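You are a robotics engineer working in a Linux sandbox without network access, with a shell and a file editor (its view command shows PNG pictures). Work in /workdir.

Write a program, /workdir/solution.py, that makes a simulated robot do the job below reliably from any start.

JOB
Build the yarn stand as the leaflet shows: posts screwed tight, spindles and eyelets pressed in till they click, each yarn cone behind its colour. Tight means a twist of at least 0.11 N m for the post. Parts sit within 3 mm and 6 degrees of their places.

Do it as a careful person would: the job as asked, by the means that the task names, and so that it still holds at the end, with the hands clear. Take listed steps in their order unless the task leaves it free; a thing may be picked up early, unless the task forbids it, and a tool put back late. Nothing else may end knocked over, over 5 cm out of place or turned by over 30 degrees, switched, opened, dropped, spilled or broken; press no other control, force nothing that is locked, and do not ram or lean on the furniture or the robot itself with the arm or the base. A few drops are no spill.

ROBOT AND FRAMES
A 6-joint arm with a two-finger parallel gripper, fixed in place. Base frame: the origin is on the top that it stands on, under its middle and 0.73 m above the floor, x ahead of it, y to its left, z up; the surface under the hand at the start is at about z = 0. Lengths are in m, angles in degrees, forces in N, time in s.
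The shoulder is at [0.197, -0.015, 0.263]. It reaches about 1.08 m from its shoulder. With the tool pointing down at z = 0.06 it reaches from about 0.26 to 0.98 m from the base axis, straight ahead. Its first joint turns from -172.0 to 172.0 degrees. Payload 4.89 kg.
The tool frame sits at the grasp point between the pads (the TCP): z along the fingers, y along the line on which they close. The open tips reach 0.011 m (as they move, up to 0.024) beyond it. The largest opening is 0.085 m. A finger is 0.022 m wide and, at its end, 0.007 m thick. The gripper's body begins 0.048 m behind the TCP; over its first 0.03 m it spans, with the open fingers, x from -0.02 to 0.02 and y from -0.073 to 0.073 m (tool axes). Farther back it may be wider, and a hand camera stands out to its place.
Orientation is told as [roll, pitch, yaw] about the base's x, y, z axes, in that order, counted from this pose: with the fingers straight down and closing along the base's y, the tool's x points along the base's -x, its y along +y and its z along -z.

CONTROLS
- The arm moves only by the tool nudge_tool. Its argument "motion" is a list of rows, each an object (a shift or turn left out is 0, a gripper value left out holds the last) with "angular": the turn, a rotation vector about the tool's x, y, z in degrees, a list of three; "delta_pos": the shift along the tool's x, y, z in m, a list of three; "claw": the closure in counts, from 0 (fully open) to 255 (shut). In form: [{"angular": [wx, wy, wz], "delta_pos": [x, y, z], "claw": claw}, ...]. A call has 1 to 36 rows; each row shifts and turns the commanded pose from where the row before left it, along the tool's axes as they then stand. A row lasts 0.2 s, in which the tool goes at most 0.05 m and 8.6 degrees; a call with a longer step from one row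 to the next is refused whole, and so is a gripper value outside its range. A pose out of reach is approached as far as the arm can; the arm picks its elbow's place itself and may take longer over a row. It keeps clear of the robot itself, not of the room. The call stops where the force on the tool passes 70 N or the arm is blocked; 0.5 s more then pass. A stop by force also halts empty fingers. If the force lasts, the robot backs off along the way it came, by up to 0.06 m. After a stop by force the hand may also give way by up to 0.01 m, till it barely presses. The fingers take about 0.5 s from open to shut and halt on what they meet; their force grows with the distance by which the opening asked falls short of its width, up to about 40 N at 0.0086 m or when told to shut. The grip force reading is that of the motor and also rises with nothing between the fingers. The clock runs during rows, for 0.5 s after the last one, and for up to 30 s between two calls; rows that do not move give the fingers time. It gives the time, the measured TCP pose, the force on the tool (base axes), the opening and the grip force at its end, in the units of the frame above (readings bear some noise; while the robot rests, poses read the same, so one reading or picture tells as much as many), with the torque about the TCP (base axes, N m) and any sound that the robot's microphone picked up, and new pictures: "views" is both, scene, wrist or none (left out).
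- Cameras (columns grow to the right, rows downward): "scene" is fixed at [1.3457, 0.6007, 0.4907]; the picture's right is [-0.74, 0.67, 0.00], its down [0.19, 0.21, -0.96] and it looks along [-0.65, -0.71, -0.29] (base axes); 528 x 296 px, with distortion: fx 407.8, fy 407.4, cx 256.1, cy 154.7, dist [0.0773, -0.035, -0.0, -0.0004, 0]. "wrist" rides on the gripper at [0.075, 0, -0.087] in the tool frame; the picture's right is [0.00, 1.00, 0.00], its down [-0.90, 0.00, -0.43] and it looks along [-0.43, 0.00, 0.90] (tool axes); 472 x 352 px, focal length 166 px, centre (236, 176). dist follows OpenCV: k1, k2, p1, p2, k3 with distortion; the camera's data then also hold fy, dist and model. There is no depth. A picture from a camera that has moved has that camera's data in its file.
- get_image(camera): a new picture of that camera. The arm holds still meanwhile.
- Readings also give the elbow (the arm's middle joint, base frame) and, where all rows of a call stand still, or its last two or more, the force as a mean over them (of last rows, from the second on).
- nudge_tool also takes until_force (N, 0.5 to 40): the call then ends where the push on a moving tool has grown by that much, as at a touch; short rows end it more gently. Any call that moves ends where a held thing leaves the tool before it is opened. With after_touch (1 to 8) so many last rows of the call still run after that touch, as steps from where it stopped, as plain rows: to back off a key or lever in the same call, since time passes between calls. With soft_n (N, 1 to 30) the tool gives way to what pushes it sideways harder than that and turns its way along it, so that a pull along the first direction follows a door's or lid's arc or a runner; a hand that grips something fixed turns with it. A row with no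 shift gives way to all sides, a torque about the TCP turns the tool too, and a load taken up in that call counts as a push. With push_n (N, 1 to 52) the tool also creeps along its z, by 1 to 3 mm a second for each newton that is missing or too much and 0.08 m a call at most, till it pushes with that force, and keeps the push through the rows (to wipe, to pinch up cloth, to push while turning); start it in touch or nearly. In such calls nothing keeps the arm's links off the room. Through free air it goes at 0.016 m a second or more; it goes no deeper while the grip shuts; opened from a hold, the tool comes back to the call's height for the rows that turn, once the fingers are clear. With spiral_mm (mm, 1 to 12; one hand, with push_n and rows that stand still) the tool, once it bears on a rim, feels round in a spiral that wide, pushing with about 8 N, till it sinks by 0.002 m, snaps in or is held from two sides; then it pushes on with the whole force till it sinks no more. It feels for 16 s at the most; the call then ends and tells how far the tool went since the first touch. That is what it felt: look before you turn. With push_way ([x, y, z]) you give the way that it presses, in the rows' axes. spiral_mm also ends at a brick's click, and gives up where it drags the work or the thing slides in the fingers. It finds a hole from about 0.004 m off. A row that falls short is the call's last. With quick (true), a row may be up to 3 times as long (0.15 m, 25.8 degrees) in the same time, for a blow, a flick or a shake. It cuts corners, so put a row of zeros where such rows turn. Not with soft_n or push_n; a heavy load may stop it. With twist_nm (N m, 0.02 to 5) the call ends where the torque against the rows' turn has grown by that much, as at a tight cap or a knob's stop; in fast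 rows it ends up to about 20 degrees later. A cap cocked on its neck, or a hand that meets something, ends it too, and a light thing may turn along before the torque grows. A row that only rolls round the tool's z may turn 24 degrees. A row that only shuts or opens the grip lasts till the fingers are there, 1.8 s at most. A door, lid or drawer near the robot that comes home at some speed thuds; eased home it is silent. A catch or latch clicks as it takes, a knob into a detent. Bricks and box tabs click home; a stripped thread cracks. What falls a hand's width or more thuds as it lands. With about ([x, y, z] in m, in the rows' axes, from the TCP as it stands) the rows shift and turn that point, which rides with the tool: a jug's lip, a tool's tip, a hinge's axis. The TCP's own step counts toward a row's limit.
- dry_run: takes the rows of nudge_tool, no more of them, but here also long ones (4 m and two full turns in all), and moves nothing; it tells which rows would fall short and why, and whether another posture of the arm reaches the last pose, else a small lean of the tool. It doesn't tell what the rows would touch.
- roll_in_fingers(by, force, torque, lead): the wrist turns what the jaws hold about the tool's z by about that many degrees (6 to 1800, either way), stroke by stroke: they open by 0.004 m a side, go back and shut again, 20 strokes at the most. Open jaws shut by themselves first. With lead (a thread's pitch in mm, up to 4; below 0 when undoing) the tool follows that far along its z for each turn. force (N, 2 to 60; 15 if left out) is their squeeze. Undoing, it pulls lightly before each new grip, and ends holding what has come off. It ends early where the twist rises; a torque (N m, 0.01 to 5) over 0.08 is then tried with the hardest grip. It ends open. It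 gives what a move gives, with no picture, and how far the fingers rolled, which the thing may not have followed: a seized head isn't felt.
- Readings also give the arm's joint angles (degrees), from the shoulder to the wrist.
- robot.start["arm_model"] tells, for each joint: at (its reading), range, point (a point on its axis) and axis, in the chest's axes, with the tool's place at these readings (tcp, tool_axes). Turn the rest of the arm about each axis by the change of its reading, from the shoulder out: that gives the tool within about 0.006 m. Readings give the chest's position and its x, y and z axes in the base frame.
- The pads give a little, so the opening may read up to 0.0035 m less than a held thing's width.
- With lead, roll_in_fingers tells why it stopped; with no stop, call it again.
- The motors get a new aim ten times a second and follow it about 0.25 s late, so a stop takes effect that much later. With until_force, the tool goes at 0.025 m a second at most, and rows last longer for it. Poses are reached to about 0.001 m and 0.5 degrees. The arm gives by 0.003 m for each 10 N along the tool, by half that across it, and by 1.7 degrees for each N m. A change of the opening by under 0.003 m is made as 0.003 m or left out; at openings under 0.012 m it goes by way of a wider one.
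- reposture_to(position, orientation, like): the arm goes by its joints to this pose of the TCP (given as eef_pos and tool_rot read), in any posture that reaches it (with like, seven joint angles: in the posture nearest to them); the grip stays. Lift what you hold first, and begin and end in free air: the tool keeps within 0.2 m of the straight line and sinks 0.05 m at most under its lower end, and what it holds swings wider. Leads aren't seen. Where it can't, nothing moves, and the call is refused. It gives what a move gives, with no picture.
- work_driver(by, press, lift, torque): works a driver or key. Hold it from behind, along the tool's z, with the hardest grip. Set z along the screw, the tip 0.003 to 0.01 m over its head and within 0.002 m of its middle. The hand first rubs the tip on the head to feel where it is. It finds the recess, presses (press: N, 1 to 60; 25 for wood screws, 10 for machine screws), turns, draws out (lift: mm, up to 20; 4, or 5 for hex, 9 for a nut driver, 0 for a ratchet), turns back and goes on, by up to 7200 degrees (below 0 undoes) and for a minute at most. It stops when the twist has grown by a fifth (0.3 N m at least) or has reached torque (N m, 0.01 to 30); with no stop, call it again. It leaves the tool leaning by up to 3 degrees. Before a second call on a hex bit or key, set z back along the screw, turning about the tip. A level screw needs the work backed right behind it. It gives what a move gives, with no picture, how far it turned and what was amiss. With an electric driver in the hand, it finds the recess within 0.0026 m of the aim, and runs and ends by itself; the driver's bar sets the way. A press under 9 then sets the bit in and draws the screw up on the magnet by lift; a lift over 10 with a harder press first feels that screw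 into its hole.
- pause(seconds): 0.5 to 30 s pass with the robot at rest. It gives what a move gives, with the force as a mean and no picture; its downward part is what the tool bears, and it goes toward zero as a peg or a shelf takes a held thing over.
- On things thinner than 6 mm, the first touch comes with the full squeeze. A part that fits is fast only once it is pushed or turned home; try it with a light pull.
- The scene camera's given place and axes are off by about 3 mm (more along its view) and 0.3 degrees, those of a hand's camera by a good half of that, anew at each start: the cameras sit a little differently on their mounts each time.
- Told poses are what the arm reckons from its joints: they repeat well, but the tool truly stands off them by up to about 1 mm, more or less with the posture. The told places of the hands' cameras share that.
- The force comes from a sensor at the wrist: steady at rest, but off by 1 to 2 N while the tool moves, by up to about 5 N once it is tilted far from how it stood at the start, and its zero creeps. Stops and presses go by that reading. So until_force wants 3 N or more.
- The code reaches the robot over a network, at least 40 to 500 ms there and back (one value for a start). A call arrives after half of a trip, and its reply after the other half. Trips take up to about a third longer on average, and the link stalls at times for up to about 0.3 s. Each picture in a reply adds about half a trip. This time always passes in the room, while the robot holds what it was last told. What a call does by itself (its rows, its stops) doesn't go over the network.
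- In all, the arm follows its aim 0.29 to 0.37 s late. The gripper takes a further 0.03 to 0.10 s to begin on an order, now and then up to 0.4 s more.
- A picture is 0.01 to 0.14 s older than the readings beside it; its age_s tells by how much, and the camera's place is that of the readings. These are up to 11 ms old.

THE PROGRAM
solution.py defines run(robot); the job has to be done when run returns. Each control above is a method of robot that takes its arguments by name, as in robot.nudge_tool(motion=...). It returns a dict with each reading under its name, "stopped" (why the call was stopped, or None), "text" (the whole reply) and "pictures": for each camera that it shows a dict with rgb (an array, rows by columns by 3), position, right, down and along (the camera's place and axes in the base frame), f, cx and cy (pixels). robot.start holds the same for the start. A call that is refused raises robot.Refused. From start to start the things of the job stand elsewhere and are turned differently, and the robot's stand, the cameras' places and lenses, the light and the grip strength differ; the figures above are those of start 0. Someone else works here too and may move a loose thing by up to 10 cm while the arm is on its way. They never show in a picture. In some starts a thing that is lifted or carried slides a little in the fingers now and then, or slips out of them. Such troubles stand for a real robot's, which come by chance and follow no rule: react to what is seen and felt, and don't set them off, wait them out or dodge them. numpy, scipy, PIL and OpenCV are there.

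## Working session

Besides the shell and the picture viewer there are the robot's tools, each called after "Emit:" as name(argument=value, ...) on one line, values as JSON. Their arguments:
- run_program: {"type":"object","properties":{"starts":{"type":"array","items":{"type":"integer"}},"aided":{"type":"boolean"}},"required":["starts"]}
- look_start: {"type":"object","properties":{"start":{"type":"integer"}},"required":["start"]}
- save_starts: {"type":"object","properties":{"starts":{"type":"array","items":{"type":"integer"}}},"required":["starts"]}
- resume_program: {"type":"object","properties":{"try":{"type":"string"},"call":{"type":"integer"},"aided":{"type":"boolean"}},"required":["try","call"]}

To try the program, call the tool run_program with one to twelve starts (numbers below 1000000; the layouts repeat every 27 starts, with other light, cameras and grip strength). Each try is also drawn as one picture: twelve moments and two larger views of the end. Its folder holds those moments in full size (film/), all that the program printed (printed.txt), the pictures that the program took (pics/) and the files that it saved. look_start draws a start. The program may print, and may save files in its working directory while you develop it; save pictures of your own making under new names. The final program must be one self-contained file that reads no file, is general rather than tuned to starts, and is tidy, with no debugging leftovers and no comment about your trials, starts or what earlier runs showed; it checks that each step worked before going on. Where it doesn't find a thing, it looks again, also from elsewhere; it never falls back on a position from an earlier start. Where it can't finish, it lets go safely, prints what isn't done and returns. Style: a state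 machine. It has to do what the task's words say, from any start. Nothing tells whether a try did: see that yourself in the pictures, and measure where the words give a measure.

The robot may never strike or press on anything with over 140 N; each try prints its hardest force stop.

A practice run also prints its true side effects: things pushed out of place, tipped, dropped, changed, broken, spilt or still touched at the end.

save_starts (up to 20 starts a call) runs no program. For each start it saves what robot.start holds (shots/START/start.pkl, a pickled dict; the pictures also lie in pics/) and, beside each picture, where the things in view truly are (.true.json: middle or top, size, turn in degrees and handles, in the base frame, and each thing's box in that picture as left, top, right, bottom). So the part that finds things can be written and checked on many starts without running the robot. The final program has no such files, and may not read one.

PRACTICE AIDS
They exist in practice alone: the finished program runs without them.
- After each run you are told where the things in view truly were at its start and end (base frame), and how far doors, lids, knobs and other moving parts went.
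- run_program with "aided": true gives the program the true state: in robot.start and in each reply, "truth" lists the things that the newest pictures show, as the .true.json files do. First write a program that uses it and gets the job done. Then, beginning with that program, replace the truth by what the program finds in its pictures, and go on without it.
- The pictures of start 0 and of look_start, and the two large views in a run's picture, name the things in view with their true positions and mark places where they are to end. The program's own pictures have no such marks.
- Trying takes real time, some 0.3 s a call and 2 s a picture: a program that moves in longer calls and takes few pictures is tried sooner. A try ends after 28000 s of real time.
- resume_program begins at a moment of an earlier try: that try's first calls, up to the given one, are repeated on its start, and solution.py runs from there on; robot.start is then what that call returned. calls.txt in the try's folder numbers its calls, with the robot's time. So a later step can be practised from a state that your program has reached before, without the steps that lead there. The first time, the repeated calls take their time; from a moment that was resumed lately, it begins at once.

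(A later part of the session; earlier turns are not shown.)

Emit:
run_program(starts=[58,85,79,67,71,55,56,57,60,61,62,64])

```text
start 58: the program ran to its end; ended at 888 s after 651 calls; force stops 1, the hardest at 70 N; side effects: none; picture: runs/033_start58/film.png
truly, at the start (base frame, m): cone holder middle [0.492, -0.135, 0.024], turned -81.0 degrees; yarn cone middle [0.723, -0.712, 0.051], turned 135.0 degrees; cone holder middle [0.145, -0.45, 0.019], turned -161.0 degrees; yarn cone middle [0.734, -0.581, 0.051], turned 135.0 degrees; cone holder middle [0.346, -0.395, 0.027], turned -63.0 degrees; yarn cone middle [0.663, -0.652, 0.051], turned 135.0 degrees; cone holder middle [0.303, -0.162, 0.027], turned -11.0 degrees; yarn cone middle [0.794, -0.641, 0.051], turned 135.0 degrees; guide bar middle [0.633, -0.342, 0.015], turned 133.0 degrees; post middle [0.568, -0.62, 0.095], turned 135.0 degrees; post middle [0.518, -0.571, 0.095], turned 135.0 degrees; cone spindle middle [0.441, -0.189, 0.057], turned 135.0 degrees; cone spindle middle [0.391, -0.238, 0.057], turned 135.0 degrees; cone spindle middle [0.398, -0.146, 0.057], turned 135.0 degrees; cone spindle middle [0.349, -0.196, 0.057], turned 135.0 degrees; eyelet middle [0.866, -0.598, 0.02], turned 135.0 degrees
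truly, at the end (base frame, m): cone holder middle [0.464, -0.365, 0.049], turned -120.0 degrees; yarn cone middle [0.614, -0.513, 0.081], turned 128.0 degrees; cone holder middle [0.513, -0.414, 0.049], turned 87.0 degrees; yarn cone middle [0.563, -0.463, 0.081], turned 140.0 degrees; cone holder middle [0.612, -0.513, 0.049], turned 15.0 degrees; yarn cone middle [0.514, -0.414, 0.081], turned 140.0 degrees; cone holder middle [0.563, -0.464, 0.049], turned -5.0 degrees; yarn cone middle [0.463, -0.366, 0.081], turned -90.0 degrees; guide bar middle [0.537, -0.439, 0.177], turned 135.0 degrees; post middle [0.419, -0.32, 0.105], turned 143.0 degrees; post middle [0.656, -0.558, 0.105], turned 146.0 degrees; eyelet middle [0.463, -0.365, 0.185], turned 162.0 degrees; eyelet middle [0.513, -0.415, 0.185], turned -159.0 degrees; eyelet middle [0.562, -0.464, 0.185], turned 129.0 degrees; eyelet middle [0.611, -0.514, 0.185], turned 130.0 degrees; stand base middle [0.546, -0.43, 0.019], turned 135.0 degrees
The yarn stand is built.

start 85: the program ran to its end; ended at 2533 s after 1159 calls; force stops 0; side effects: none; picture: runs/033_start85/film.png
truly, at the start (base frame, m): cone holder middle [0.492, -0.135, 0.024], turned -81.0 degrees; yarn cone middle [0.723, -0.712, 0.051], turned 135.0 degrees; cone holder middle [0.145, -0.45, 0.019], turned -161.0 degrees; yarn cone middle [0.734, -0.581, 0.051], turned 135.0 degrees; cone holder middle [0.346, -0.395, 0.027], turned -63.0 degrees; yarn cone middle [0.663, -0.652, 0.051], turned 135.0 degrees; cone holder middle [0.303, -0.162, 0.027], turned -11.0 degrees; yarn cone middle [0.794, -0.641, 0.051], turned 135.0 degrees; guide bar middle [0.633, -0.342, 0.015], turned 133.0 degrees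; post middle [0.568, -0.62, 0.095], turned 135.0 degrees; post middle [0.518, -0.571, 0.095], turned 135.0 degrees; cone spindle middle [0.441, -0.189, 0.057], turned 135.0 degrees; cone spindle middle [0.391, -0.238, 0.057], turned 135.0 degrees; cone spindle middle [0.398, -0.146, 0.057], turned 135.0 degrees; cone spindle middle [0.349, -0.196, 0.057], turned 135.0 degrees; eyelet middle [0.866, -0.598, 0.02], turned 135.0 degrees
truly, at the end (base frame, m): cone holder middle [0.463, -0.363, 0.049], turned -54.0 degrees; yarn cone middle [0.633, -0.518, 0.122], turned 155.0 degrees; cone holder middle [0.513, -0.412, 0.049], turned -96.0 degrees; yarn cone middle [0.562, -0.46, 0.081], turned -54.0 degrees; cone holder middle [0.611, -0.512, 0.049], turned -158.0 degrees; yarn cone middle [0.512, -0.411, 0.081], turned 130.0 degrees; cone holder middle [0.562, -0.462, 0.049], turned -39.0 degrees; yarn cone middle [0.462, -0.364, 0.081], turned -91.0 degrees; guide bar middle [0.633, -0.342, 0.015], turned 133.0 degrees; post middle [0.419, -0.318, 0.105], turned 147.0 degrees; post middle [0.655, -0.557, 0.105], turned 148.0 degrees; cone spindle middle [0.611, -0.512, 0.065], turned 129.0 degrees; eyelet middle [0.866, -0.598, 0.02], turned 135.0 degrees; eyelet middle [0.838, -0.569, 0.02], turned 135.0 degrees; eyelet middle [0.81, -0.541, 0.02], turned 135.0 degrees; eyelet middle [0.781, -0.513, 0.02], turned 135.0 degrees
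Stopped, because no white yarn cone was found within reach. Not done:

start 79: the program ran to its end; ended at 1168 s after 769 calls; force stops 0; side effects: none; picture: runs/033_start79/film.png
truly, at the start (base frame, m): cone holder middle [0.32, -0.366, 0.027], turned 176.0 degrees; yarn cone middle [0.965, -0.392, 0.051], turned -180.0 degrees; cone holder middle [0.209, -0.321, 0.019], turned 29.0 degrees; yarn cone middle [0.88, -0.292, 0.051], turned -180.0 degrees; cone holder middle [0.209, -0.411, 0.019], turned 76.0 degrees; yarn cone middle [0.88, -0.392, 0.051], turned -180.0 degrees; cone holder middle [0.354, -0.581, 0.019], turned -119.0 degrees; yarn cone middle [0.965, -0.292, 0.051], turned -180.0 degrees; guide bar middle [0.602, -0.23, 0.015], turned 180.0 degrees; post middle [0.79, -0.437, 0.095], turned -180.0 degrees; post middle [0.72, -0.437, 0.095], turned -180.0 degrees; cone spindle middle [0.395, -0.222, 0.057], turned -180.0 degrees; cone spindle middle [0.395, -0.292, 0.057], turned -180.0 degrees; cone spindle middle [0.335, -0.222, 0.057], turned -180.0 degrees; cone spindle middle [0.335, -0.292, 0.057], turned -180.0 degrees; eyelet middle [0.985, -0.21, 0.02], turned -180.0 degrees
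truly, at the end (base frame, m): cone holder middle [0.745, -0.331, 0.049], turned -153.0 degrees; yarn cone middle [0.745, -0.331, 0.081], turned 171.0 degrees; cone holder middle [0.675, -0.331, 0.049], turned 69.0 degrees; yarn cone middle [0.675, -0.332, 0.081], turned -170.0 degrees; cone holder middle [0.605, -0.332, 0.049], turned 115.0 degrees; yarn cone middle [0.606, -0.333, 0.081], turned 171.0 degrees; cone holder middle [0.535, -0.333, 0.049], turned 132.0 degrees; yarn cone middle [0.535, -0.333, 0.081], turned -32.0 degrees; guide bar middle [0.64, -0.332, 0.177], turned -180.0 degrees; post middle [0.472, -0.333, 0.105], turned 170.0 degrees; post middle [0.808, -0.33, 0.105], turned -161.0 degrees; eyelet middle [0.535, -0.333, 0.185], turned 116.0 degrees; eyelet middle [0.605, -0.333, 0.185], turned -179.0 degrees; eyelet middle [0.675, -0.332, 0.185], turned -179.0 degrees; eyelet middle [0.745, -0.332, 0.185], turned -160.0 degrees; stand base middle [0.64, -0.32, 0.019], turned -180.0 degrees
The yarn stand is built.

start 67: the program ran to its end; ended at 1118 s after 727 calls; force stops 0; side effects: none; picture: runs/033_start67/film.png
truly, at the start (base frame, m): cone holder middle [0.244, -0.559, 0.019], turned 150.0 degrees; yarn cone middle [0.865, -0.392, 0.051], turned -180.0 degrees; cone holder middle [0.309, -0.434, 0.027], turned 172.0 degrees; yarn cone middle [0.78, -0.292, 0.051], turned -180.0 degrees; cone holder middle [0.384, -0.424, 0.027], turned -130.0 degrees; yarn cone middle [0.78, -0.392, 0.051], turned -180.0 degrees; cone holder middle [0.128, -0.261, 0.019], turned -54.0 degrees; yarn cone middle [0.865, -0.292, 0.051], turned -180.0 degrees; guide bar middle [0.535, -0.207, 0.015], turned -180.0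 degrees; post middle [0.69, -0.437, 0.095], turned -180.0 degrees; post middle [0.62, -0.437, 0.095], turned -180.0 degrees; cone spindle middle [0.295, -0.222, 0.057], turned -180.0 degrees; cone spindle middle [0.295, -0.292, 0.057], turned -180.0 degrees; cone spindle middle [0.235, -0.222, 0.057], turned -180.0 degrees; cone spindle middle [0.235, -0.292, 0.057], turned -180.0 degrees; eyelet middle [0.885, -0.21, 0.02], turned -180.0 degrees
truly, at the end (base frame, m): cone holder middle [0.575, -0.331, 0.049], turned 160.0 degrees; yarn cone middle [0.645, -0.33, 0.081], turned 170.0 degrees; yarn cone middle [0.574, -0.331, 0.081], turned -170.0 degrees; cone holder middle [0.645, -0.331, 0.049], turned -130.0 degrees; yarn cone middle [0.507, -0.331, 0.081], turned -154.0 degrees; cone holder middle [0.506, -0.331, 0.049], turned 19.0 degrees; yarn cone middle [0.435, -0.332, 0.081], turned 118.0 degrees; guide bar middle [0.541, -0.332, 0.177], turned -180.0 degrees; post middle [0.373, -0.332, 0.105], turned 169.0 degrees; post middle [0.709, -0.331, 0.105], turned -162.0 degrees; eyelet middle [0.436, -0.333, 0.185], turned 155.0 degrees; eyelet middle [0.506, -0.333, 0.185], turned 180.0 degrees; eyelet middle [0.576, -0.332, 0.185], turned -180.0 degrees; eyelet middle [0.646, -0.332, 0.185], turned -179.0 degrees; stand base middle [0.54, -0.32, 0.019], turned -180.0 degrees; parts board middle [0.54, -0.323, 0.011], turned 180.0 degrees
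The yarn stand is built.

start 71: the program ran to its end; ended at 1226 s after 692 calls; force stops 0; side effects: none; picture: runs/033_start71/film.png
truly, at the start (base frame, m): cone holder middle [0.665, 0.03, 0.027], turned 125.0 degrees; yarn cone middle [0.853, 0.299, 0.051], turned -135.0 degrees; cone holder middle [0.274, -0.129, 0.023], turned 106.0 degrees; yarn cone middle [0.723, 0.31, 0.051], turned -135.0 degrees; cone holder middle [0.578, -0.292, 0.019], turned 42.0 degrees; yarn cone middle [0.793, 0.239, 0.051], turned -135.0 degrees; cone holder middle [0.357, -0.321, 0.019], turned 80.0 degrees; yarn cone middle [0.783, 0.37, 0.051], turned -135.0 degrees; guide bar middle [0.289, 0.171, 0.007], turned -153.0 degrees; post middle [0.762, 0.144, 0.095], turned -135.0 degrees; post middle [0.712, 0.094, 0.095], turned -135.0 degrees; cone spindle middle [0.33, 0.016, 0.057], turned -135.0 degrees; cone spindle middle [0.38, -0.033, 0.057], turned -135.0 degrees; cone spindle middle [0.288, -0.026, 0.057], turned -135.0 degrees; cone spindle middle [0.337, -0.076, 0.057], turned -135.0 degrees; eyelet middle [0.739, 0.442, 0.02], turned -135.0 degrees
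truly, at the end (base frame, m): cone holder middle [0.653, 0.19, 0.049], turned 140.0 degrees; yarn cone middle [0.653, 0.19, 0.081], turned -140.0 degrees; cone holder middle [0.506, 0.041, 0.049], turned 170.0 degrees; yarn cone middle [0.603, 0.14, 0.081], turned -120.0 degrees; cone holder middle [0.604, 0.14, 0.049], turned 67.0 degrees; yarn cone middle [0.557, 0.091, 0.081], turned 143.0 degrees; cone holder middle [0.556, 0.091, 0.049], turned 139.0 degrees; yarn cone middle [0.505, 0.041, 0.081], turned 160.0 degrees; guide bar middle [0.58, 0.115, 0.177], turned -135.0 degrees; post middle [0.462, -0.004, 0.105], turned -171.0 degrees; post middle [0.698, 0.235, 0.105], turned -114.0 degrees; eyelet middle [0.506, 0.04, 0.185], turned -158.0 degrees; eyelet middle [0.556, 0.09, 0.185], turned -129.0 degrees; eyelet middle [0.605, 0.14, 0.185], turned -155.0 degrees; eyelet middle [0.654, 0.19, 0.185], turned -142.0 degrees; stand base middle [0.571, 0.124, 0.019], turned -135.0 degrees
The yarn stand is built.

start 55: the program ran to its end; ended at 1024 s after 670 calls; force stops 0; side effects: none; picture: runs/033_start55/film.png
truly, at the start (base frame, m): cone holder middle [0.398, -0.115, 0.027], turned 112.0 degrees; yarn cone middle [0.965, -0.342, 0.051], turned 180.0 degrees; cone holder middle [0.227, -0.378, 0.019], turned -134.0 degrees; yarn cone middle [0.88, -0.242, 0.051], turned 180.0 degrees; cone holder middle [0.312, -0.532, 0.019], turned 88.0 degrees; yarn cone middle [0.88, -0.342, 0.051], turned 180.0 degrees; cone holder middle [0.33, -0.328, 0.027], turned -109.0 degrees; yarn cone middle [0.965, -0.242, 0.051], turned 180.0 degrees; guide bar middle [0.635, -0.157, 0.015], turned 180.0 degrees; post middle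 [0.79, -0.387, 0.095], turned 180.0 degrees; post middle [0.72, -0.387, 0.095], turned 180.0 degrees; cone spindle middle [0.395, -0.172, 0.057], turned 180.0 degrees; cone spindle middle [0.395, -0.242, 0.057], turned 180.0 degrees; cone spindle middle [0.335, -0.172, 0.057], turned 180.0 degrees; cone spindle middle [0.335, -0.242, 0.057], turned 180.0 degrees; eyelet middle [0.985, -0.16, 0.02], turned 180.0 degrees
truly, at the end (base frame, m): cone holder middle [0.745, -0.282, 0.049], turned 71.0 degrees; yarn cone middle [0.744, -0.282, 0.081], turned -160.0 degrees; cone holder middle [0.606, -0.281, 0.049], turned -95.0 degrees; yarn cone middle [0.675, -0.281, 0.081], turned -170.0 degrees; cone holder middle [0.675, -0.282, 0.049], turned 147.0 degrees; yarn cone middle [0.605, -0.281, 0.081], turned 170.0 degrees; cone holder middle [0.536, -0.281, 0.049], turned -169.0 degrees; yarn cone middle [0.536, -0.281, 0.081], turned 79.0 degrees; guide bar middle [0.64, -0.282, 0.177], turned 180.0 degrees; post middle [0.472, -0.281, 0.105], turned 175.0 degrees; post middle [0.808, -0.282, 0.105], turned -164.0 degrees; eyelet middle [0.535, -0.282, 0.185], turned -180.0 degrees; eyelet middle [0.605, -0.282, 0.185], turned -180.0 degrees; eyelet middle [0.675, -0.282, 0.185], turned 180.0 degrees; eyelet middle [0.745, -0.282, 0.185], turned 180.0 degrees; stand base middle [0.64, -0.269, 0.019], turned 180.0 degrees
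The yarn stand is built.

start 56: the program ran to its end; ended at 876 s after 658 calls; force stops 0; side effects: none; picture: runs/033_start56/film.png
truly, at the start (base frame, m): cone holder middle [0.44, -0.047, 0.019], turned -45.0 degrees; yarn cone middle [0.915, -0.392, 0.051], turned -180.0 degrees; cone holder middle [0.478, -0.422, 0.027], turned 127.0 degrees; yarn cone middle [0.83, -0.292, 0.051], turned -180.0 degrees; cone holder middle [0.317, -0.343, 0.027], turned 173.0 degrees; yarn cone middle [0.83, -0.392, 0.051], turned -180.0 degrees; cone holder middle [0.344, -0.444, 0.027], turned -25.0 degrees; yarn cone middle [0.915, -0.292, 0.051], turned -180.0 degrees; guide bar middle [0.585, -0.207, 0.015], turned -180.0 degrees; post middle [0.74, -0.437, 0.095], turned -180.0 degrees; post middle [0.67, -0.437, 0.095], turned -180.0 degrees; cone spindle middle [0.345, -0.222, 0.057], turned -180.0 degrees; cone spindle middle [0.345, -0.292, 0.057], turned -180.0 degrees; cone spindle middle [0.285, -0.222, 0.057], turned -180.0 degrees; cone spindle middle [0.285, -0.292, 0.057], turned -180.0 degrees; eyelet middle [0.935, -0.21, 0.02], turned -180.0 degrees
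truly, at the end (base frame, m): cone holder middle [0.554, -0.329, 0.049], turned -65.0 degrees; yarn cone middle [0.696, -0.331, 0.081], turned -176.0 degrees; cone holder middle [0.695, -0.33, 0.049], turned 65.0 degrees; yarn cone middle [0.624, -0.33, 0.081], turned -170.0 degrees; cone holder middle [0.625, -0.33, 0.049], turned 153.0 degrees; yarn cone middle [0.553, -0.329, 0.081], turned 170.0 degrees; cone holder middle [0.484, -0.33, 0.049], turned -75.0 degrees; yarn cone middle [0.484, -0.329, 0.081], turned 117.0 degrees; guide bar middle [0.589, -0.33, 0.177], turned 180.0 degrees; post middle [0.422, -0.329, 0.105], turned 167.0 degrees; post middle [0.758, -0.33, 0.105], turned -164.0 degrees; eyelet middle [0.484, -0.33, 0.185], turned 160.0 degrees; eyelet middle [0.554, -0.33, 0.185], turned 180.0 degrees; eyelet middle [0.624, -0.33, 0.185], turned -180.0 degrees; eyelet middle [0.694, -0.33, 0.185], turned -180.0 degrees; stand base middle [0.59, -0.318, 0.019], turned 180.0 degrees
The yarn stand is built.

start 57: the program ran to its end; ended at 1088 s after 642 calls; force stops 0; side effects: none; picture: runs/033_start57/film.png
truly, at the start (base frame, m): cone holder middle [0.238, -0.416, 0.019], turned -124.0 degrees; yarn cone middle [0.965, -0.392, 0.051], turned -180.0 degrees; cone holder middle [0.482, -0.137, 0.019], turned 2.0 degrees; yarn cone middle [0.88, -0.292, 0.051], turned -180.0 degrees; cone holder middle [0.377, -0.55, 0.019], turned 106.0 degrees; yarn cone middle [0.88, -0.392, 0.051], turned -180.0 degrees; cone holder middle [0.385, -0.467, 0.027], turned -177.0 degrees; yarn cone middle [0.965, -0.292, 0.051], turned -180.0 degrees; guide bar middle [0.635, -0.207, 0.015], turned -180.0 degrees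; post middle [0.79, -0.437, 0.095], turned -180.0 degrees; post middle [0.72, -0.437, 0.095], turned -180.0 degrees; cone spindle middle [0.395, -0.222, 0.057], turned -180.0 degrees; cone spindle middle [0.395, -0.292, 0.057], turned -180.0 degrees; cone spindle middle [0.335, -0.222, 0.057], turned -180.0 degrees; cone spindle middle [0.335, -0.292, 0.057], turned -180.0 degrees; eyelet middle [0.985, -0.21, 0.02], turned -180.0 degrees
truly, at the end (base frame, m): cone holder middle [0.606, -0.331, 0.049], turned -75.0 degrees; yarn cone middle [0.746, -0.33, 0.081], turned 172.0 degrees; cone holder middle [0.747, -0.33, 0.049], turned -39.0 degrees; yarn cone middle [0.676, -0.33, 0.081], turned -170.0 degrees; cone holder middle [0.677, -0.331, 0.049], turned 131.0 degrees; yarn cone middle [0.605, -0.331, 0.081], turned 170.0 degrees; yarn cone middle [0.536, -0.332, 0.081], turned 70.0 degrees; guide bar middle [0.642, -0.331, 0.177], turned -180.0 degrees; post middle [0.474, -0.331, 0.105], turned 175.0 degrees; post middle [0.81, -0.33, 0.105], turned -164.0 degrees; eyelet middle [0.537, -0.332, 0.185], turned -169.0 degrees; eyelet middle [0.607, -0.332, 0.185], turned -180.0 degrees; eyelet middle [0.677, -0.331, 0.185], turned -180.0 degrees; eyelet middle [0.747, -0.331, 0.185], turned 180.0 degrees; stand base middle [0.642, -0.319, 0.019], turned -180.0 degrees; parts board middle [0.641, -0.322, 0.011], turned -180.0 degrees
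The yarn stand is built.

start 60: the program ran to its end; ended at 861 s after 626 calls; force stops 0; side effects: none; picture: runs/033_start60/film.png
truly, at the start (base frame, m): cone holder middle [0.452, -0.429, 0.027], turned 125.0 degrees; yarn cone middle [0.915, -0.392, 0.051], turned 180.0 degrees; cone holder middle [0.4, -0.155, 0.026], turned 6.0 degrees; yarn cone middle [0.83, -0.292, 0.051], turned 180.0 degrees; cone holder middle [0.168, -0.396, 0.019], turned -16.0 degrees; yarn cone middle [0.83, -0.392, 0.051], turned 180.0 degrees; cone holder middle [0.224, -0.281, 0.027], turned 21.0 degrees; yarn cone middle [0.915, -0.292, 0.051], turned 180.0 degrees; guide bar middle [0.706, -0.153, 0.012], turned 0.0 degrees; post middle [0.74, -0.437, 0.095], turned 180.0 degrees; post middle [0.67, -0.437, 0.095], turned 180.0 degrees; cone spindle middle [0.345, -0.222, 0.057], turned 180.0 degrees; cone spindle middle [0.345, -0.292, 0.057], turned 180.0 degrees; cone spindle middle [0.285, -0.222, 0.057], turned 180.0 degrees; cone spindle middle [0.285, -0.292, 0.057], turned 180.0 degrees; eyelet middle [0.935, -0.21, 0.02], turned 180.0 degrees
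truly, at the end (base frame, m): cone holder middle [0.696, -0.329, 0.049], turned 119.0 degrees; yarn cone middle [0.696, -0.327, 0.081], turned -180.0 degrees; cone holder middle [0.486, -0.331, 0.049], turned -93.0 degrees; yarn cone middle [0.625, -0.329, 0.081], turned -170.0 degrees; cone holder middle [0.556, -0.33, 0.049], turned 18.0 degrees; yarn cone middle [0.555, -0.33, 0.081], turned 171.0 degrees; cone holder middle [0.626, -0.329, 0.049], turned 62.0 degrees; yarn cone middle [0.486, -0.33, 0.081], turned 120.0 degrees; guide bar middle [0.591, -0.33, 0.177], turned 1.0 degrees; post middle [0.423, -0.331, 0.105], turned 167.0 degrees; post middle [0.759, -0.328, 0.105], turned -163.0 degrees; eyelet middle [0.486, -0.331, 0.185], turned 160.0 degrees; eyelet middle [0.556, -0.33, 0.185], turned -179.0 degrees; eyelet middle [0.626, -0.33, 0.185], turned -179.0 degrees; eyelet middle [0.696, -0.329, 0.185], turned -179.0 degrees; stand base middle [0.591, -0.318, 0.019], turned -179.0 degrees
The yarn stand is built.

start 61: the program ran to its end; ended at 2663 s after 2137 calls; force stops 0; side effects: none; picture: runs/033_start61/film.png
truly, at the start (base frame, m): cone holder middle [0.449, -0.078, 0.019], turned 11.0 degrees; yarn cone middle [0.915, -0.342, 0.051], turned 180.0 degrees; cone holder middle [0.236, -0.261, 0.027], turned 120.0 degrees; yarn cone middle [0.83, -0.242, 0.051], turned 180.0 degrees; cone holder middle [0.285, -0.443, 0.024], turned 154.0 degrees; yarn cone middle [0.83, -0.342, 0.051], turned 180.0 degrees; cone holder middle [0.154, -0.292, 0.019], turned -177.0 degrees; yarn cone middle [0.915, -0.242, 0.051], turned 180.0 degrees; guide bar middle [0.585, -0.157, 0.015], turned 180.0 degrees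; post middle [0.74, -0.387, 0.095], turned 180.0 degrees; post middle [0.67, -0.387, 0.095], turned 180.0 degrees; cone spindle middle [0.345, -0.172, 0.057], turned 180.0 degrees; cone spindle middle [0.345, -0.242, 0.057], turned 180.0 degrees; cone spindle middle [0.285, -0.172, 0.057], turned 180.0 degrees; cone spindle middle [0.285, -0.242, 0.057], turned 180.0 degrees; eyelet middle [0.935, -0.16, 0.02], turned -180.0 degrees
truly, at the end (base frame, m): cone holder middle [0.699, -0.283, 0.049], turned -27.0 degrees; yarn cone middle [0.699, -0.283, 0.081], turned -159.0 degrees; cone holder middle [0.63, -0.284, 0.049], turned 152.0 degrees; yarn cone middle [0.631, -0.284, 0.081], turned 151.0 degrees; cone holder middle [0.49, -0.286, 0.049], turned 96.0 degrees; yarn cone middle [0.56, -0.285, 0.081], turned 171.0 degrees; cone holder middle [0.56, -0.284, 0.049], turned -131.0 degrees; yarn cone middle [0.491, -0.285, 0.081], turned -149.0 degrees; guide bar middle [0.595, -0.284, 0.177], turned -179.0 degrees; post middle [0.427, -0.286, 0.105], turned 166.0 degrees; post middle [0.763, -0.282, 0.105], turned -161.0 degrees; eyelet middle [0.937, -0.161, 0.02], turned -180.0 degrees; eyelet middle [0.556, -0.278, 0.194], turned 156.0 degrees; eyelet middle [0.63, -0.284, 0.185], turned 178.0 degrees; eyelet middle [0.7, -0.283, 0.185], turned 179.0 degrees; stand base middle [0.594, -0.272, 0.019], turned -179.0 degrees
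Stopped, because the eyelet does not go home. Not done:

start 62: the program ran to its end; ended at 4753 s after 3735 calls; force stops 0; side effects: none; picture: runs/033_start62/film.png
truly, at the start (base frame, m): cone holder middle [0.409, -0.437, 0.027], turned 19.0 degrees; yarn cone middle [0.915, -0.392, 0.051], turned -180.0 degrees; cone holder middle [0.391, -0.082, 0.019], turned -99.0 degrees; yarn cone middle [0.83, -0.292, 0.051], turned -180.0 degrees; cone holder middle [0.327, -0.535, 0.019], turned -81.0 degrees; yarn cone middle [0.83, -0.392, 0.051], turned -180.0 degrees; cone holder middle [0.502, -0.438, 0.027], turned 47.0 degrees; yarn cone middle [0.915, -0.292, 0.051], turned -180.0 degrees; guide bar middle [0.633, -0.044, 0.007], turned -171.0 degrees; post middle [0.74, -0.437, 0.095], turned -180.0 degrees; post middle [0.67, -0.437, 0.095], turned -180.0 degrees; cone spindle middle [0.345, -0.222, 0.057], turned -180.0 degrees; cone spindle middle [0.345, -0.292, 0.057], turned -180.0 degrees; cone spindle middle [0.285, -0.222, 0.057], turned -180.0 degrees; cone spindle middle [0.285, -0.292, 0.057], turned -180.0 degrees; eyelet middle [0.935, -0.21, 0.02], turned -180.0 degrees
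truly, at the end (base frame, m): cone holder middle [0.488, -0.33, 0.049], turned 19.0 degrees; yarn cone middle [0.698, -0.331, 0.081], turned -168.0 degrees; cone holder middle [0.628, -0.33, 0.049], turned -98.0 degrees; yarn cone middle [0.627, -0.33, 0.081], turned -170.0 degrees; cone holder middle [0.558, -0.331, 0.049], turned -38.0 degrees; yarn cone middle [0.557, -0.331, 0.081], turned 171.0 degrees; cone holder middle [0.698, -0.331, 0.049], turned 64.0 degrees; yarn cone middle [0.49, -0.33, 0.081], turned 20.0 degrees; guide bar middle [0.594, -0.331, 0.177], turned -180.0 degrees; post middle [0.425, -0.331, 0.105], turned 165.0 degrees; post middle [0.761, -0.33, 0.105], turned -164.0 degrees; eyelet middle [0.936, -0.211, 0.02], turned -163.0 degrees; eyelet middle [0.559, -0.331, 0.185], turned 178.0 degrees; eyelet middle [0.629, -0.331, 0.185], turned 178.0 degrees; eyelet middle [0.699, -0.331, 0.185], turned 178.0 degrees; stand base middle [0.593, -0.319, 0.019], turned -180.0 degrees
Stopped, because the eyelet does not go in. Not done:

start 64: the program ran to its end; ended at 885 s after 618 calls; force stops 0; side effects: none; picture: runs/033_start64/film.png
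truly, at the start (base frame, m): cone holder middle [0.325, -0.098, 0.019], turned -117.0 degrees; yarn cone middle [0.865, -0.392, 0.051], turned 180.0 degrees; cone holder middle [0.119, -0.333, 0.019], turned 2.0 degrees; yarn cone middle [0.78, -0.292, 0.051], turned 180.0 degrees; cone holder middle [0.199, -0.347, 0.027], turned -141.0 degrees; yarn cone middle [0.78, -0.392, 0.051], turned 180.0 degrees; cone holder middle [0.292, -0.48, 0.027], turned -87.0 degrees; yarn cone middle [0.865, -0.292, 0.051], turned 180.0 degrees; guide bar middle [0.535, -0.207, 0.015], turned 180.0 degrees; post middle [0.69, -0.437, 0.095], turned 180.0 degrees; post middle [0.62, -0.437, 0.095], turned 180.0 degrees; cone spindle middle [0.295, -0.222, 0.057], turned 180.0 degrees; cone spindle middle [0.295, -0.292, 0.057], turned 180.0 degrees; cone spindle middle [0.235, -0.222, 0.057], turned 180.0 degrees; cone spindle middle [0.235, -0.292, 0.057], turned 180.0 degrees; eyelet middle [0.885, -0.21, 0.02], turned 180.0 degrees
truly, at the end (base frame, m): cone holder middle [0.435, -0.328, 0.049], turned -137.0 degrees; yarn cone middle [0.644, -0.329, 0.081], turned -170.0 degrees; cone holder middle [0.506, -0.329, 0.049], turned 67.0 degrees; yarn cone middle [0.574, -0.329, 0.081], turned 167.0 degrees; cone holder middle [0.575, -0.329, 0.049], turned -90.0 degrees; yarn cone middle [0.506, -0.33, 0.081], turned 174.0 degrees; cone holder middle [0.645, -0.329, 0.049], turned -97.0 degrees; yarn cone middle [0.434, -0.327, 0.081], turned 120.0 degrees; guide bar middle [0.54, -0.329, 0.177], turned 180.0 degrees; post middle [0.372, -0.329, 0.105], turned 166.0 degrees; post middle [0.708, -0.329, 0.105], turned -165.0 degrees; eyelet middle [0.435, -0.329, 0.185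], turned 155.0 degrees; eyelet middle [0.505, -0.329, 0.185], turned 180.0 degrees; eyelet middle [0.575, -0.329, 0.185], turned -180.0 degrees; eyelet middle [0.645, -0.329, 0.185], turned -180.0 degrees; stand base middle [0.54, -0.317, 0.019], turned 180.0 degrees
The yarn stand is built.
```

```bash
cd /workdir; for s in 58 85 79 67 71 55 56 57 60 61 62 64; do echo "== $s snaps $(grep -c '! .*snap' runs/033_start$s/log.txt) leant $(grep -c LEANT runs/033_start$s/log.txt)"; grep -E "TROUBLE|ERROR|No click|dry run|passed its limit|LEANT" runs/033_start$s/log.txt | cut -c1-100 | sort | uniq -c | sort -rn | head -8; done
```

```text
== 58 snaps 8 leant 0
      1    TROUBLE the fingers did not close on the eyelet
      1    ! 823.5 None stopped in row 1: the force on the tool passed its limit at 70 N (the readings are f
== 85 snaps 4 leant 0
      4    TROUBLE no white yarn cone was found within reach
      2    TROUBLE the cone holder slipped out of the fingers
      1    TROUBLE the yarn cone slipped out of the fingers
      1    TROUBLE the yarn cone is not at its place
== 79 snaps 8 leant 0
      2    TROUBLE the yarn cone slipped out of the fingers
      1    TROUBLE the guide bar slipped out of the fingers
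== 67 snaps 8 leant 0
== 71 snaps 8 leant 0
      1    TROUBLE the guide bar slipped out of the fingers
      1    TROUBLE the cone holder slipped out of the fingers
== 55 snaps 8 leant 0
== 56 snaps 8 leant 0
      1    TROUBLE the cone holder slipped out of the fingers
== 57 snaps 8 leant 0
== 60 snaps 8 leant 0
== 61 snaps 6 leant 0
      5    TROUBLE the eyelet does not go in
      1 No click was heard from the eyelet at -35 mm from the middle of the base.
== 62 snaps 7 leant 0
     13    TROUBLE the eyelet does not go in
      1    TROUBLE the fingers did not close on the eyelet
== 64 snaps 8 leant 0
      1    TROUBLE the yarn cone slipped out of the fingers
```

```bash
cd /workdir; n=$(grep -n "FIND eyelet at +35" runs/033_start61/log.txt | head -1 | cut -d: -f1); tail -n +$n runs/033_start61/log.txt | grep -vE "route|base base" | cut -c1-140 | head -150
```

```text
 788.5 FIND eyelet at +35 mm from the middle of the base
   grasp value 0.0224 tilt 0 op 0.042 roll 159 span 0.700
   #103 refit eyelet q 0.66 [-0.1   0.57  0.    0.    0.    0.  ]  
 793.0 TAKE 
   #104 refit eyelet q 0.67 [-0.24 -0.07  0.    0.    0.    0.  ]  
   grasp miss [-0.15 -0.44  0.58]
   gripped 0.0220 of 0.0220 43.1 [ 0.23  0.47 -0.02] [-0.09  0.05  0.02]
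 800.3 CARRY 
   placing value 0.0077
   in hand 0.61 0.62 0.61 0
   #105 hand eyelet q 0.61 [-0.1  -0.13  0.04 -0.    0.01  0.  ]  
   #105 built in guide bar q 0.37 [-0.95 -1.01  0.04  0.    0.01  0.39]  
 804.4 INSERT 
   in hand 0.77 0.79 0.00 0
   #106 hand eyelet q 0.77 [-0.09 -0.09  0.08 -0.    0.01 -0.  ]  
   #106 built in guide bar q 0.28 [-0.    0.57  0.   -0.    0.    0.15]  
   line up [-0.4  -0.27]   line up [-0.4   0.03]   line up [0.2  0.53]
   probe [0. 0.] height 9.2 miss [0.37 0.63] [0.1 0.8 0.4]
   probe [0. 0.] height 9.2 miss [0.37 0.63] [0.  0.8 0.2]
   in hand 0.74 0.75 0.76 0
   #107 hand eyelet q 0.74 [-0.09 -0.07  0.08 -0.    0.01 -0.  ]  
   #107 built in guide bar q 0.26 [ 0.08  0.51  0.01 -0.    0.    0.12]  
   line up [-0.5   0.15]   line up [-0.5   0.05]   line up [ 0.46 -0.55]
   probe [0. 0.] height 9.3 miss [ 0.36 -0.75] [-0.3  0.4  0.7]
   probe [0. 0.] height 9.3 miss [ 0.36 -0.75] [-0.5  0.7  0.8]
   in hand 0.76 0.76 0.00 0
   #108 hand eyelet q 0.76 [-0.1  -0.1   0.07 -0.    0.01 -0.  ]  
   #108 built in guide bar q 0.22 [-0.05  0.73  0.    0.    0.    0.11]  
   line up [-0.61 -0.07]   line up [0.19 0.83]   line up [ 0.15 -0.77]
   probe [1.1 0. ] height 9.2 miss [-1.05 -0.57] [-0.2  0.7  0.7]
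   probe [1.1 0. ] height 9.2 miss [-1.15 -0.57] [-0.5  0.9  0.9]
   in hand 0.75 0.75 0.75 0
   #109 hand eyelet q 0.75 [-0.09 -0.08  0.07 -0.    0.02  0.  ]  
   #109 built in guide bar q 0.26 [-0.07 -0.21  0.   -0.    0.    0.39]  
   line up [0.01 0.05]   line up [-0.29  0.05]   line up [-0.23 -0.05]
   probe [-1.1  0. ] height 9.1 miss [0.87 0.15] [0.6 0.5 0.4]
   probe [-1.1  0. ] height 9.1 miss [0.77 0.15] [0.2 0.5 0. ]
   in hand 0.74 0.76 0.76 0
   #110 hand eyelet q 0.74 [-0.09 -0.08  0.07 -0.    0.02 -0.  ]  
   #110 built in guide bar q 0.22 [ 0.11 -0.27  0.02 -0.    0.    0.1 ]  
   line up [-0.75  0.2 ]   line up [-0.05 -0.5 ]   line up [0.72 0.4 ]
   probe [0.55 0.95] height 9.2 miss [ 0.37 -0.36] [-0.5  1.2  0.7]
   probe [0.55 0.95] height 9.2 miss [ 0.37 -0.36] [-0.5  1.1  0.8]
   in hand 0.76 0.76 0.00 0
   #111 hand eyelet q 0.76 [-0.1  -0.08  0.07 -0.    0.01  0.  ]  
   #111 built in guide bar q 0.23 [-0.09  0.85  0.01  0.   -0.    0.16]  
   line up [-0.16 -0.01]   line up [0.01 0.09]   line up [ 0.01 -0.21]
   probe [-0.55 -0.95] height 9.2 miss [0.66 0.94] [-0.2  0.2  0.7]
   probe [-0.55 -0.95] height 9.2 miss [0.56 0.94] [-0.5  0.2  0.7]
   in hand 0.74 0.74 0.75 0
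   #112 hand eyelet q 0.74 [-0.07 -0.04  0.11 -0.    0.01  0.  ]  
   #112 built in guide bar q 0.22 [ 0.02  0.41  0.   -0.    0.    0.  ]  
   line up [-0.63 -0.26]   line up [0.27 0.74]   line up [-0.47 -0.06]
   probe [-0.55  0.95] height 9.2 miss [ 0.38 -0.92] [-0.1  0.5  1.3]
   probe [-0.55  0.95] height 9.2 miss [ 0.28 -0.92] [-0.2  0.5  1.5]
   in hand 0.74 0.74 0.75 0
   #113 hand eyelet q 0.74 [-0.07 -0.05  0.11 -0.    0.   -0.  ]  
   #113 built in guide bar q 0.22 [ 0.03  0.18  0.01  0.   -0.    0.13]  
   line up [-0.22  0.43]   line up [-0.82 -0.47]   line up [-0.26  0.12]
   probe [ 0.55 -0.95] height 8.4 miss [-1.07  1.58] [0.6 0.1 0.1]
   probe [ 0.55 -0.95] height 7.9 miss [-1.13  1.64] [ 1.  -0.1  0.7]
   in hand 0.74 0.75 0.75 0
   #114 hand eyelet q 0.74 [-0.07 -0.05  0.11 -0.    0.01 -0.  ]  
   #114 built in guide bar q 0.26 [-0.18  0.53 -0.01  0.   -0.    0.12]  
   line up [-0.63 -0.17]   line up [0.27 0.63]   line up [-0.57 -0.27]
   probe [1.65 0.95] height 9.3 miss [-1.97 -1.02] [0.1 0.5 0.4]
   probe [1.65 0.95] height 9.3 miss [-1.91 -1.02] [ 0.   0.7 -0.1]
   in hand 0.73 0.74 0.74 0
   #115 hand eyelet q 0.73 [-0.07 -0.08  0.1  -0.    0.   -0.  ]  
   #115 built in guide bar q 0.23 [-0.01  0.04  0.01  0.   -0.    0.02]  
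   line up [-0.33 -0.01]   line up [-0.07 -0.01]   line up [0.03 0.19]
   probe [-1.65 -0.95] height 9.2 miss [1.68 1.14] [0.  0.4 0.4]
   probe [-1.65 -0.95] height 9.1 miss [1.52 1.24] [-0.2  0.2  0.7]
   in hand 0.75 0.75 0.74 0
   #116 hand eyelet q 0.75 [-0.08 -0.04  0.1  -0.    0.01  0.  ]  
   #116 built in guide bar q 0.25 [-0.    0.23  0.02  0.   -0.    0.15]  
   line up [-0.39 -0.21]   line up [-0.49 -0.31]   line up [0.47 0.59]
   probe [0.  1.9] height 9.4 miss [ 0.37 -1.51] [0.5 0.6 0.8]
   probe [0.  1.9] height 9.4 miss [ 0.37 -1.41] [0.2 0.7 0.9]
   in hand 0.74 0.75 0.75 0
   #117 hand eyelet q 0.74 [-0.1  -0.07  0.11 -0.   -0.01 -0.  ]  
   #117 built in guide bar q 0.24 [-0.17  0.66 -0.01  0.    0.    0.04]  
   line up [-0.2   0.25]   line up [-0.4   0.25]   line up [ 0.46 -0.45]
   probe [-0.  -1.9] height 9.1 miss [0.46 1.35] [-0.3  0.5  0.4]
   probe [-0.  -1.9] height 9.1 miss [0.4  1.45] [-0.2  0.7  0.4]
   in hand 0.74 0.74 0.76 0
   #118 hand eyelet q 0.74 [-0.11 -0.04  0.08 -0.   -0.01  0.  ]  
   #118 built in guide bar q 0.25 [ 0.15  0.04  0.02  0.   -0.    0.16]  
   line up [-0.26  0.14]   line up [-0.1  -0.06]   line up [-0.1   0.24]
   probe [-1.65  0.95] height 9.2 miss [ 1.74 -0.81] [0.1 0.5 0.1]
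   probe [-1.65  0.95] height 9.2 miss [ 1.64 -0.81] [0.  0.7 0.3]
   in hand 0.75 0.77 0.76 0
   #119 hand eyelet q 0.75 [-0.1  -0.06  0.08 -0.   -0.01  0.  ]  
   #119 built in guide bar q 0.24 [-0.12  0.55 -0.    0.    0.    0.06]  
   line up [-0.27  0.42]   line up [-0.27  0.52]   line up [-0.01 -0.78]
   probe [ 1.65 -0.95] height 9.1 miss [-1.65 -0.13] [ 0.2 -0.5  0.5]
   probe [ 1.65 -0.95] height 9.1 miss [-1.65 -0.13] [ 0.2 -0.3  0.7]
   in hand 0.74 0.74 0.75 0
   #120 hand eyelet q 0.74 [-0.09 -0.04  0.1  -0.   -0.01 -0.  ]  
   #120 built in guide bar q 0.31 [0.01 0.55 0.01 0.   0.   0.18]  
   line up [-0.4   0.39]   line up [ 0.06 -0.31]   line up [-0.04 -0.31]
   probe [2.2 0. ] height 9.3 miss [-2.24 -0.41] [ 0.5 -0.1  0.8]
   probe [2.2 0. ] height 9.3 miss [-2.24 -0.41] [ 0.3 -0.1  0.9]
   in hand 0.73 0.74 0.74 0
   #121 hand eyelet q 0.73 [-0.08 -0.05  0.11 -0.   -0.01  0.  ]  
   #121 built in guide bar q 0.24 [-0.15  0.65 -0.    0.   -0.    0.12]  
   line up [-0.59  0.28]   line up [-0.03 -0.42]   line up [-0.13 -0.12]
   probe [-2.2  0. ] height 9.2 miss [ 1.87 -0.12] [ 0.  -0.2  0.3]
   probe [-2.2  0. ] height 9.2 miss [ 1.87 -0.12] [ 0.3 -0.1  0.2]
   in hand 0.73 0.75 0.75 0
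   #122 hand eyelet q 0.73 [-0.1  -0.03  0.09 -0.   -0.01  0.  ]  
   #122 built in guide bar q 0.24 [ 0.01  0.19  0.02  0.   -0.    0.05]  
   line up [-0.4   0.11]   line up [-0.3   0.31]   line up [ 0.36 -0.8 ]
   probe [1.1  1.91] height 9.2 miss [-0.64 -2.5 ] [0.5 0.3 0.7]
   probe [1.1  1.91] height 9.2 miss [-0.74 -2.5 ] [0.1 0.6 0.9]
   in hand 0.74 0.75 0.75 0
   #123 hand eyelet q 0.74 [-0.08 -0.07  0.09 -0.   -0.01 -0.  ]  
   #123 built in guide bar q 0.27 [-0.33  0.43 -0.    0.   -0.    0.21]  
   line up [-0.29 -0.25]   line up [-0.29 -0.35]   line up [0.47 0.45]
   probe [-1.1  -1.91] height 9.2 miss [1.17 2.86] [0.1 0.7 0.6]
   probe [-1.1  -1.91] height 9.2 miss [1.17 2.86] [-0.2  0.8  0.5]
   in hand 0.74 0.75 0.75 0
   #124 hand eyelet q 0.74 [-0.09 -0.06  0.1  -0.   -0.01  0.  ]  
   #124 built in guide bar q 0.27 [-0.33  0.37 -0.01 -0.    0.    0.16]  
   line up [-0.39  0.17]   line up [-0.63  0.17]   line up [ 0.41 -0.73]
   probe [-1.1   1.91] height 9.1 miss [ 1.37 -2.33] [0.  0.3 0.5]
   probe [-1.1   1.91] height 9.1 miss [ 1.27 -2.33] [-0.1  0.5  0.6]
   in hand 0.73 0.74 0.74 0
   #125 hand eyelet q 0.73 [-0.07 -0.06  0.11 -0.   -0.01 -0.  ]  
   #125 built in guide bar q 0.25 [-0.17  0.56  0.    0.   -0.    0.13]  
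   line up [-0.77  0.36]   line up [ 0.13 -0.54]   line up [-0.57  0.16]
   probe [ 1.1  -1.91] height 1.6 miss [-1.77  2.37] [-0.1  0.5  0.4]
 985.4 PRESS 
   press 4.0 z -0.2 [-1.   1.   8.2] False
   press 6.5 z -0.3 [-0.8  0.8 12.5] False
   press 9.0 z -0.3 [-1.5  1.4 16.7] False
   press 11.5 z -0.4 [-2.9  2.4 23.2] False
   ! 991.7 snap None
   press 14.0 z -1.7 [-4.6  3.1 26.3] True
 992.9 CHECK 
   #126 check eyelet q 0.60 [-1.16  1.89 -0.51 -0.65 -0.69  0.  ]  
 995.9 NEXT_STEP 
 995.9 FIND eyelet at -35 mm from the middle of the base
   grasp value 0.0223 tilt 0 op 0.042 roll 160 span 0.740
   #127 refit eyelet q 0.68 [-0.16  0.56  0.02  0.    0.    0.  ]  
1001.0 TAKE 
   #128 refit eyelet q 0.67 [-0.08  0.23  0.04  0.    0.    0.  ]  
   grasp miss [ 0.16  0.03 -0.08]
   gripped 0.0220 of 0.0220 43.0 [0.52 0.35 0.24] [-0.06  0.07  0.02]
1008.3 CARRY 
```

```bash
cd /workdir; a=$(grep -n "FIND guide bar" runs/033_start61/log.txt | head -1 | cut -d: -f1); n=$(grep -n "FIND eyelet at +35" runs/033_start61/log.txt | head -1 | cut -d: -f1); sed -n "${a},${n}p" runs/033_start61/log.txt | grep -vE "route" | cut -c1-140 | head -70; grep -E "survey" runs/033_start6[12]/log.txt; grep "base base" runs/033_start61/log.txt | awk '{printf "%s:%s ", $1, $5}' | cut -c1-1400; cat dev/show.py
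```

```text
 705.9 FIND guide bar at +0 mm from the middle of the base
   grasp value 0.0193 tilt 0 op 0.050 roll 149 span 0.432
   grasp value 0.0193 tilt 0 op 0.050 roll 149 span 0.432
   #89 refit guide bar q 0.88 [ 0.37  0.07 -0.58  0.    0.    0.04]  
   grasp value 0.0196 tilt 0 op 0.050 roll 149 span 0.432
   #90 refit guide bar q 0.93 [-0.01  0.54  0.44 -0.    0.   -0.04]  
 712.5 TAKE 
   #91 refit guide bar q 0.92 [ 0.   -0.25 -0.2   0.    0.    0.01]  
   grasp miss [ 0.04 -0.47  0.19]
   gripped 0.0300 of 0.0300 42.9 [1.04 0.68 2.46] [-0.04 -0.26  0.05]
   shades [0.44 0.48] [0.44 0.48]
 719.8 CARRY 
   placing value 0.0238
   in hand 0.82 0.00 0.00 0
   #92 hand guide bar q 0.82 [-0.2  -0.05  0.19  0.    0.19 -0.08]  
   #92 base base q 0.66 [-0.08 -0.6  -0.   -0.    0.    0.06]  
 723.3 INSERT 
   in hand 0.80 0.00 0.00 0
   #93 hand guide bar q 0.80 [-0.31 -0.03  0.39  0.    0.34 -0.14]  
   #93 base base q 0.75 [-0.08  0.04 -0.   -0.    0.    0.08]  
   line up [-0.27 -0.33]   line up [0.51 0.27]   line up [-0.09 -0.23]
   probe [0. 0.] height 0.3 miss [-0.17 -0.43] [1.6 0.9 0.7]
 732.7 LOWER 
   lowered height 0.3 [0.9 1.4 1. ] [-0.17  0.13  0.02]
 734.1 CHECK 
   #94 base base q 0.83 [ 0.11  0.4   0.   -0.   -0.   -0.15]  
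   #94 check guide bar q 0.78 [-0.17  0.36  0.47  0.1  -0.13  0.07]  
 736.7 NEXT_STEP 
 736.7 FIND eyelet at +105 mm from the middle of the base
   grasp value 0.0222 tilt 0 op 0.042 roll 158 span 0.661
   #95 refit eyelet q 0.67 [0.23 0.46 0.03 0.   0.   0.  ]  
 741.6 TAKE 
   #96 refit eyelet q 0.69 [0.13 0.05 0.02 0.   0.   0.  ]  
   grasp miss [ 0.15 -0.75 -0.55]
   gripped 0.0220 of 0.0220 43.1 [0.52 0.57 0.01] [-0.03  0.06  0.02]
 749.1 CARRY 
   placing value 0.0072
   in hand 0.71 0.71 0.71 0
   #97 hand eyelet q 0.71 [-0.2  -0.14 -0.   -0.    0.01 -0.  ]  
   #97 base base q 0.74 [ 0.04 -0.21  0.   -0.   -0.    0.01]  
   #97 built in guide bar q 0.60 [-0.58  0.51  0.07 -0.   -0.02  0.  ]  
 752.7 INSERT 
   in hand 0.76 0.76 0.00 0
   #98 hand eyelet q 0.76 [-0.21 -0.15 -0.04 -0.    0.02 -0.  ]  
   #98 base base q 0.65 [-1.57  3.76 -0.    0.    0.   -1.67]  
   #98 built in guide bar q 0.39 [-1.24 -0.11  0.02 -0.    0.    0.21]  
   in hand 0.75 0.76 0.00 0
   #99 hand eyelet q 0.75 [-0.2  -0.19 -0.04 -0.    0.01 -0.  ]  
   #99 base base q 0.64 [-0.6   1.07  0.    0.   -0.   -0.58]  
   #99 built in guide bar q 0.37 [-1.61  0.24 -0.05 -0.   -0.01  0.11]  
   line up [ 0.26 -0.57]   line up [-0.24  0.23]   line up [ 0.36 -0.57]
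   probe [0. 0.] height 9.3 miss [ 0.16 -0.47] [0.3 0.5 1.4]
   probe [0. 0.] height 9.3 miss [ 0.16 -0.47] [0.4 0.3 1.2]
   in hand 0.74 0.74 0.74 0
   #100 hand eyelet q 0.74 [-0.21 -0.17 -0.05 -0.    0.   -0.  ]  
   #100 base base q 0.59 [-0.08  0.54 -0.    0.    0.   -0.28]  
   #100 built in guide bar q 0.36 [-1.74  0.36 -0.03 -0.   -0.01  0.29]  
   line up [ 0.25 -0.35]   line up [ 0.05 -0.25]   line up [-0.45  0.45]
   probe [0. 0.] height 8.4 miss [-0.95  0.35] [1.1 1.1 0.6]
   probe [0. 0.] height 8.3 miss [-1.05  0.35] [0.2 0.7 0.9]
   in hand 0.75 0.75 0.75 0
   #101 hand eyelet q 0.75 [-0.22 -0.19 -0.06 -0.    0.01 -0.  ]  
   #101 base base q 0.61 [-0.18  0.29 -0.    0.   -0.   -0.18]  
   #101 built in guide bar q 0.38 [-1.55  0.42 -0.04  0.   -0.01  0.12]  
   line up [0.04 0.03]   line up [0.14 0.13]   line up [0.24 0.03]
   probe [1.1 0. ] height 7.6 miss [-1.56  0.13] [1.1 1.1 1.3]
   probe [1.1 0. ] height 1.5 miss [-1.58  0.07] [2.3 1.6 2.8]
 781.8 PRESS 
   press 4.0 z 1.7 [ 0.7  0.6 10.8] False
   ! 784.4 snap None
runs/033_start61/log.txt:survey [ 0.59 -0.28  0.03] 0.84 ['white', 'red', 'black', 'yellow'] [ 0.33  0.44 -2.45  0.05 -2.46  1.32]
runs/033_start62/log.txt:survey [ 0.59 -0.33  0.03] 0.80 ['white', 'red', 'black', 'yellow'] [-0.32  0.54 -2.12  1.43  0.7   1.81]
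#1:q #12:0.74 #13:0.78 #14:0.88 #17:0.81 #18:0.79 #19:0.80 #22:0.75 #23:0.76 #24:0.72 #27:0.87 #28:0.86 #29:0.88 #32:0.83 #33:0.81 #34:0.81 #37:0.84 #38:0.81 #39:0.85 #42:0.81 #43:0.82 #44:0.80 #48:0.80 #49:0.79 #50:0.76 #53:0.88 #54:0.87 #55:0.83 #58:0.84 #59:0.83 #60:0.75 #63:0.79 #64:0.84 #65:0.86 #68:0.82 #69:0.84 #70:0.87 #73:0.71 #74:0.74 #75:0.82 #78:0.82 #79:0.82 #80:0.82 #82:0.87 #84:0.82 #86:0.80 #88:0.81 #92:0.66 #93:0.75 #94:0.83 #97:0.74 #98:0.65 #99:0.64 #100:0.59 #101:0.61 #102:0.57 #105:0.64 #106:0.56 #107:0.56 #108:0.56 #109:0.56 #110:0.56 #111:0.57 #112:0.57 #113:0.57 #114:0.55 #115:0.55 #116:0.54 #117:0.57 #118:0.56 #119:0.57 #120:0.55 #121:0.56 #122:0.56 #123:0.56 #124:0.57 #125:0.55 #126:0.58 #129:0.55 #130:0.51 #131:0.50 #132:0.51 #133:0.48 #134:0.50 #135:0.49 #136:0.49 #137:0.50 #138:0.50 #139:0.50 #140:0.51 #141:0.51 #142:0.48 #143:0.49 #144:0.50 #145:0.50 #146:0.49 #147:0.49 #148:0.50 #149:0.49 #150:0.49 #151:0.49 #152:0.48 #153:0.51 #154:0.50 #155:0.50 #160:0.56 #161:0.50 #162:0.50 #163:0.50 #164:0.50 #165:0.49 #166:0.51 #167:0.50 #168:0.51 #169:0.49 #170:0.50 #171:0.50 #172:0.49 #173:0.49 #174:0.49 #175:0.50 #176:0.49 #177:0.50 #178:0.51 #179:0.50 #180:0.51 #181:0.50 #182:0.51 #183:0.50 #184:0.51 #185:0.51 #186:0.50 #190:0.55 #191:0.52 #192:0.51 #193:0.51 #194:0.51 #195:0.51 #196:0.50 #197:0.52 #198:0.51 #199:0.51 #200:0.51 #201:0.50 #202:0.50 #203:0.
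# usage: show.py run number[:label] ...   draws noted fits
from lib import *
import json
SHN={s.name:s for s in (POST,SPINDLE,HOLDER,CONE,EYELET,BAR,BASE)}
def runview(run,n,notes=None):
    notes=notes or ld(run+'/notes.pkl')
    f=sorted(glob.glob(run+'/pics/*_wrist.json'),key=lambda f:int(f.split('/')[-1].split('_')[0]))[n]; j=json.load(open(f))
    j['rgb']=cv2.imread(f.replace('.json','.png'))[:,:,::-1]
    ns=[x for x in notes['notes'] if x[0]==n]
    cam=Camera(); cam.gains=notes['gains']; cam.error=Pose().stepped((ns or notes['notes'][-1:])[0][7])
    v=View(j,ns[0][6] if ns else FULL_OPENING,cam); v.number=n; v.truth=ns[0][10] if ns else None
    return v,ns
if __name__=='__main__':
    ims=[]
    for a in sys.argv[1:]:
        if a.startswith('runs'): run=a; continue
        n,_,lab=a.partition(':'); v,ns=runview(run,int(n))
        items=[(SHN[x[2]],Pose(x[3],x[4])) for x in ns if x[1].startswith(lab.replace('full','')) ]
        ims.append(draw(v,items,size=400,label=f'{run[5:]} {a}',crop=lab!='full' and bool(items)))
    cv2.imwrite('dev/v.png',tile(ims,4))
```

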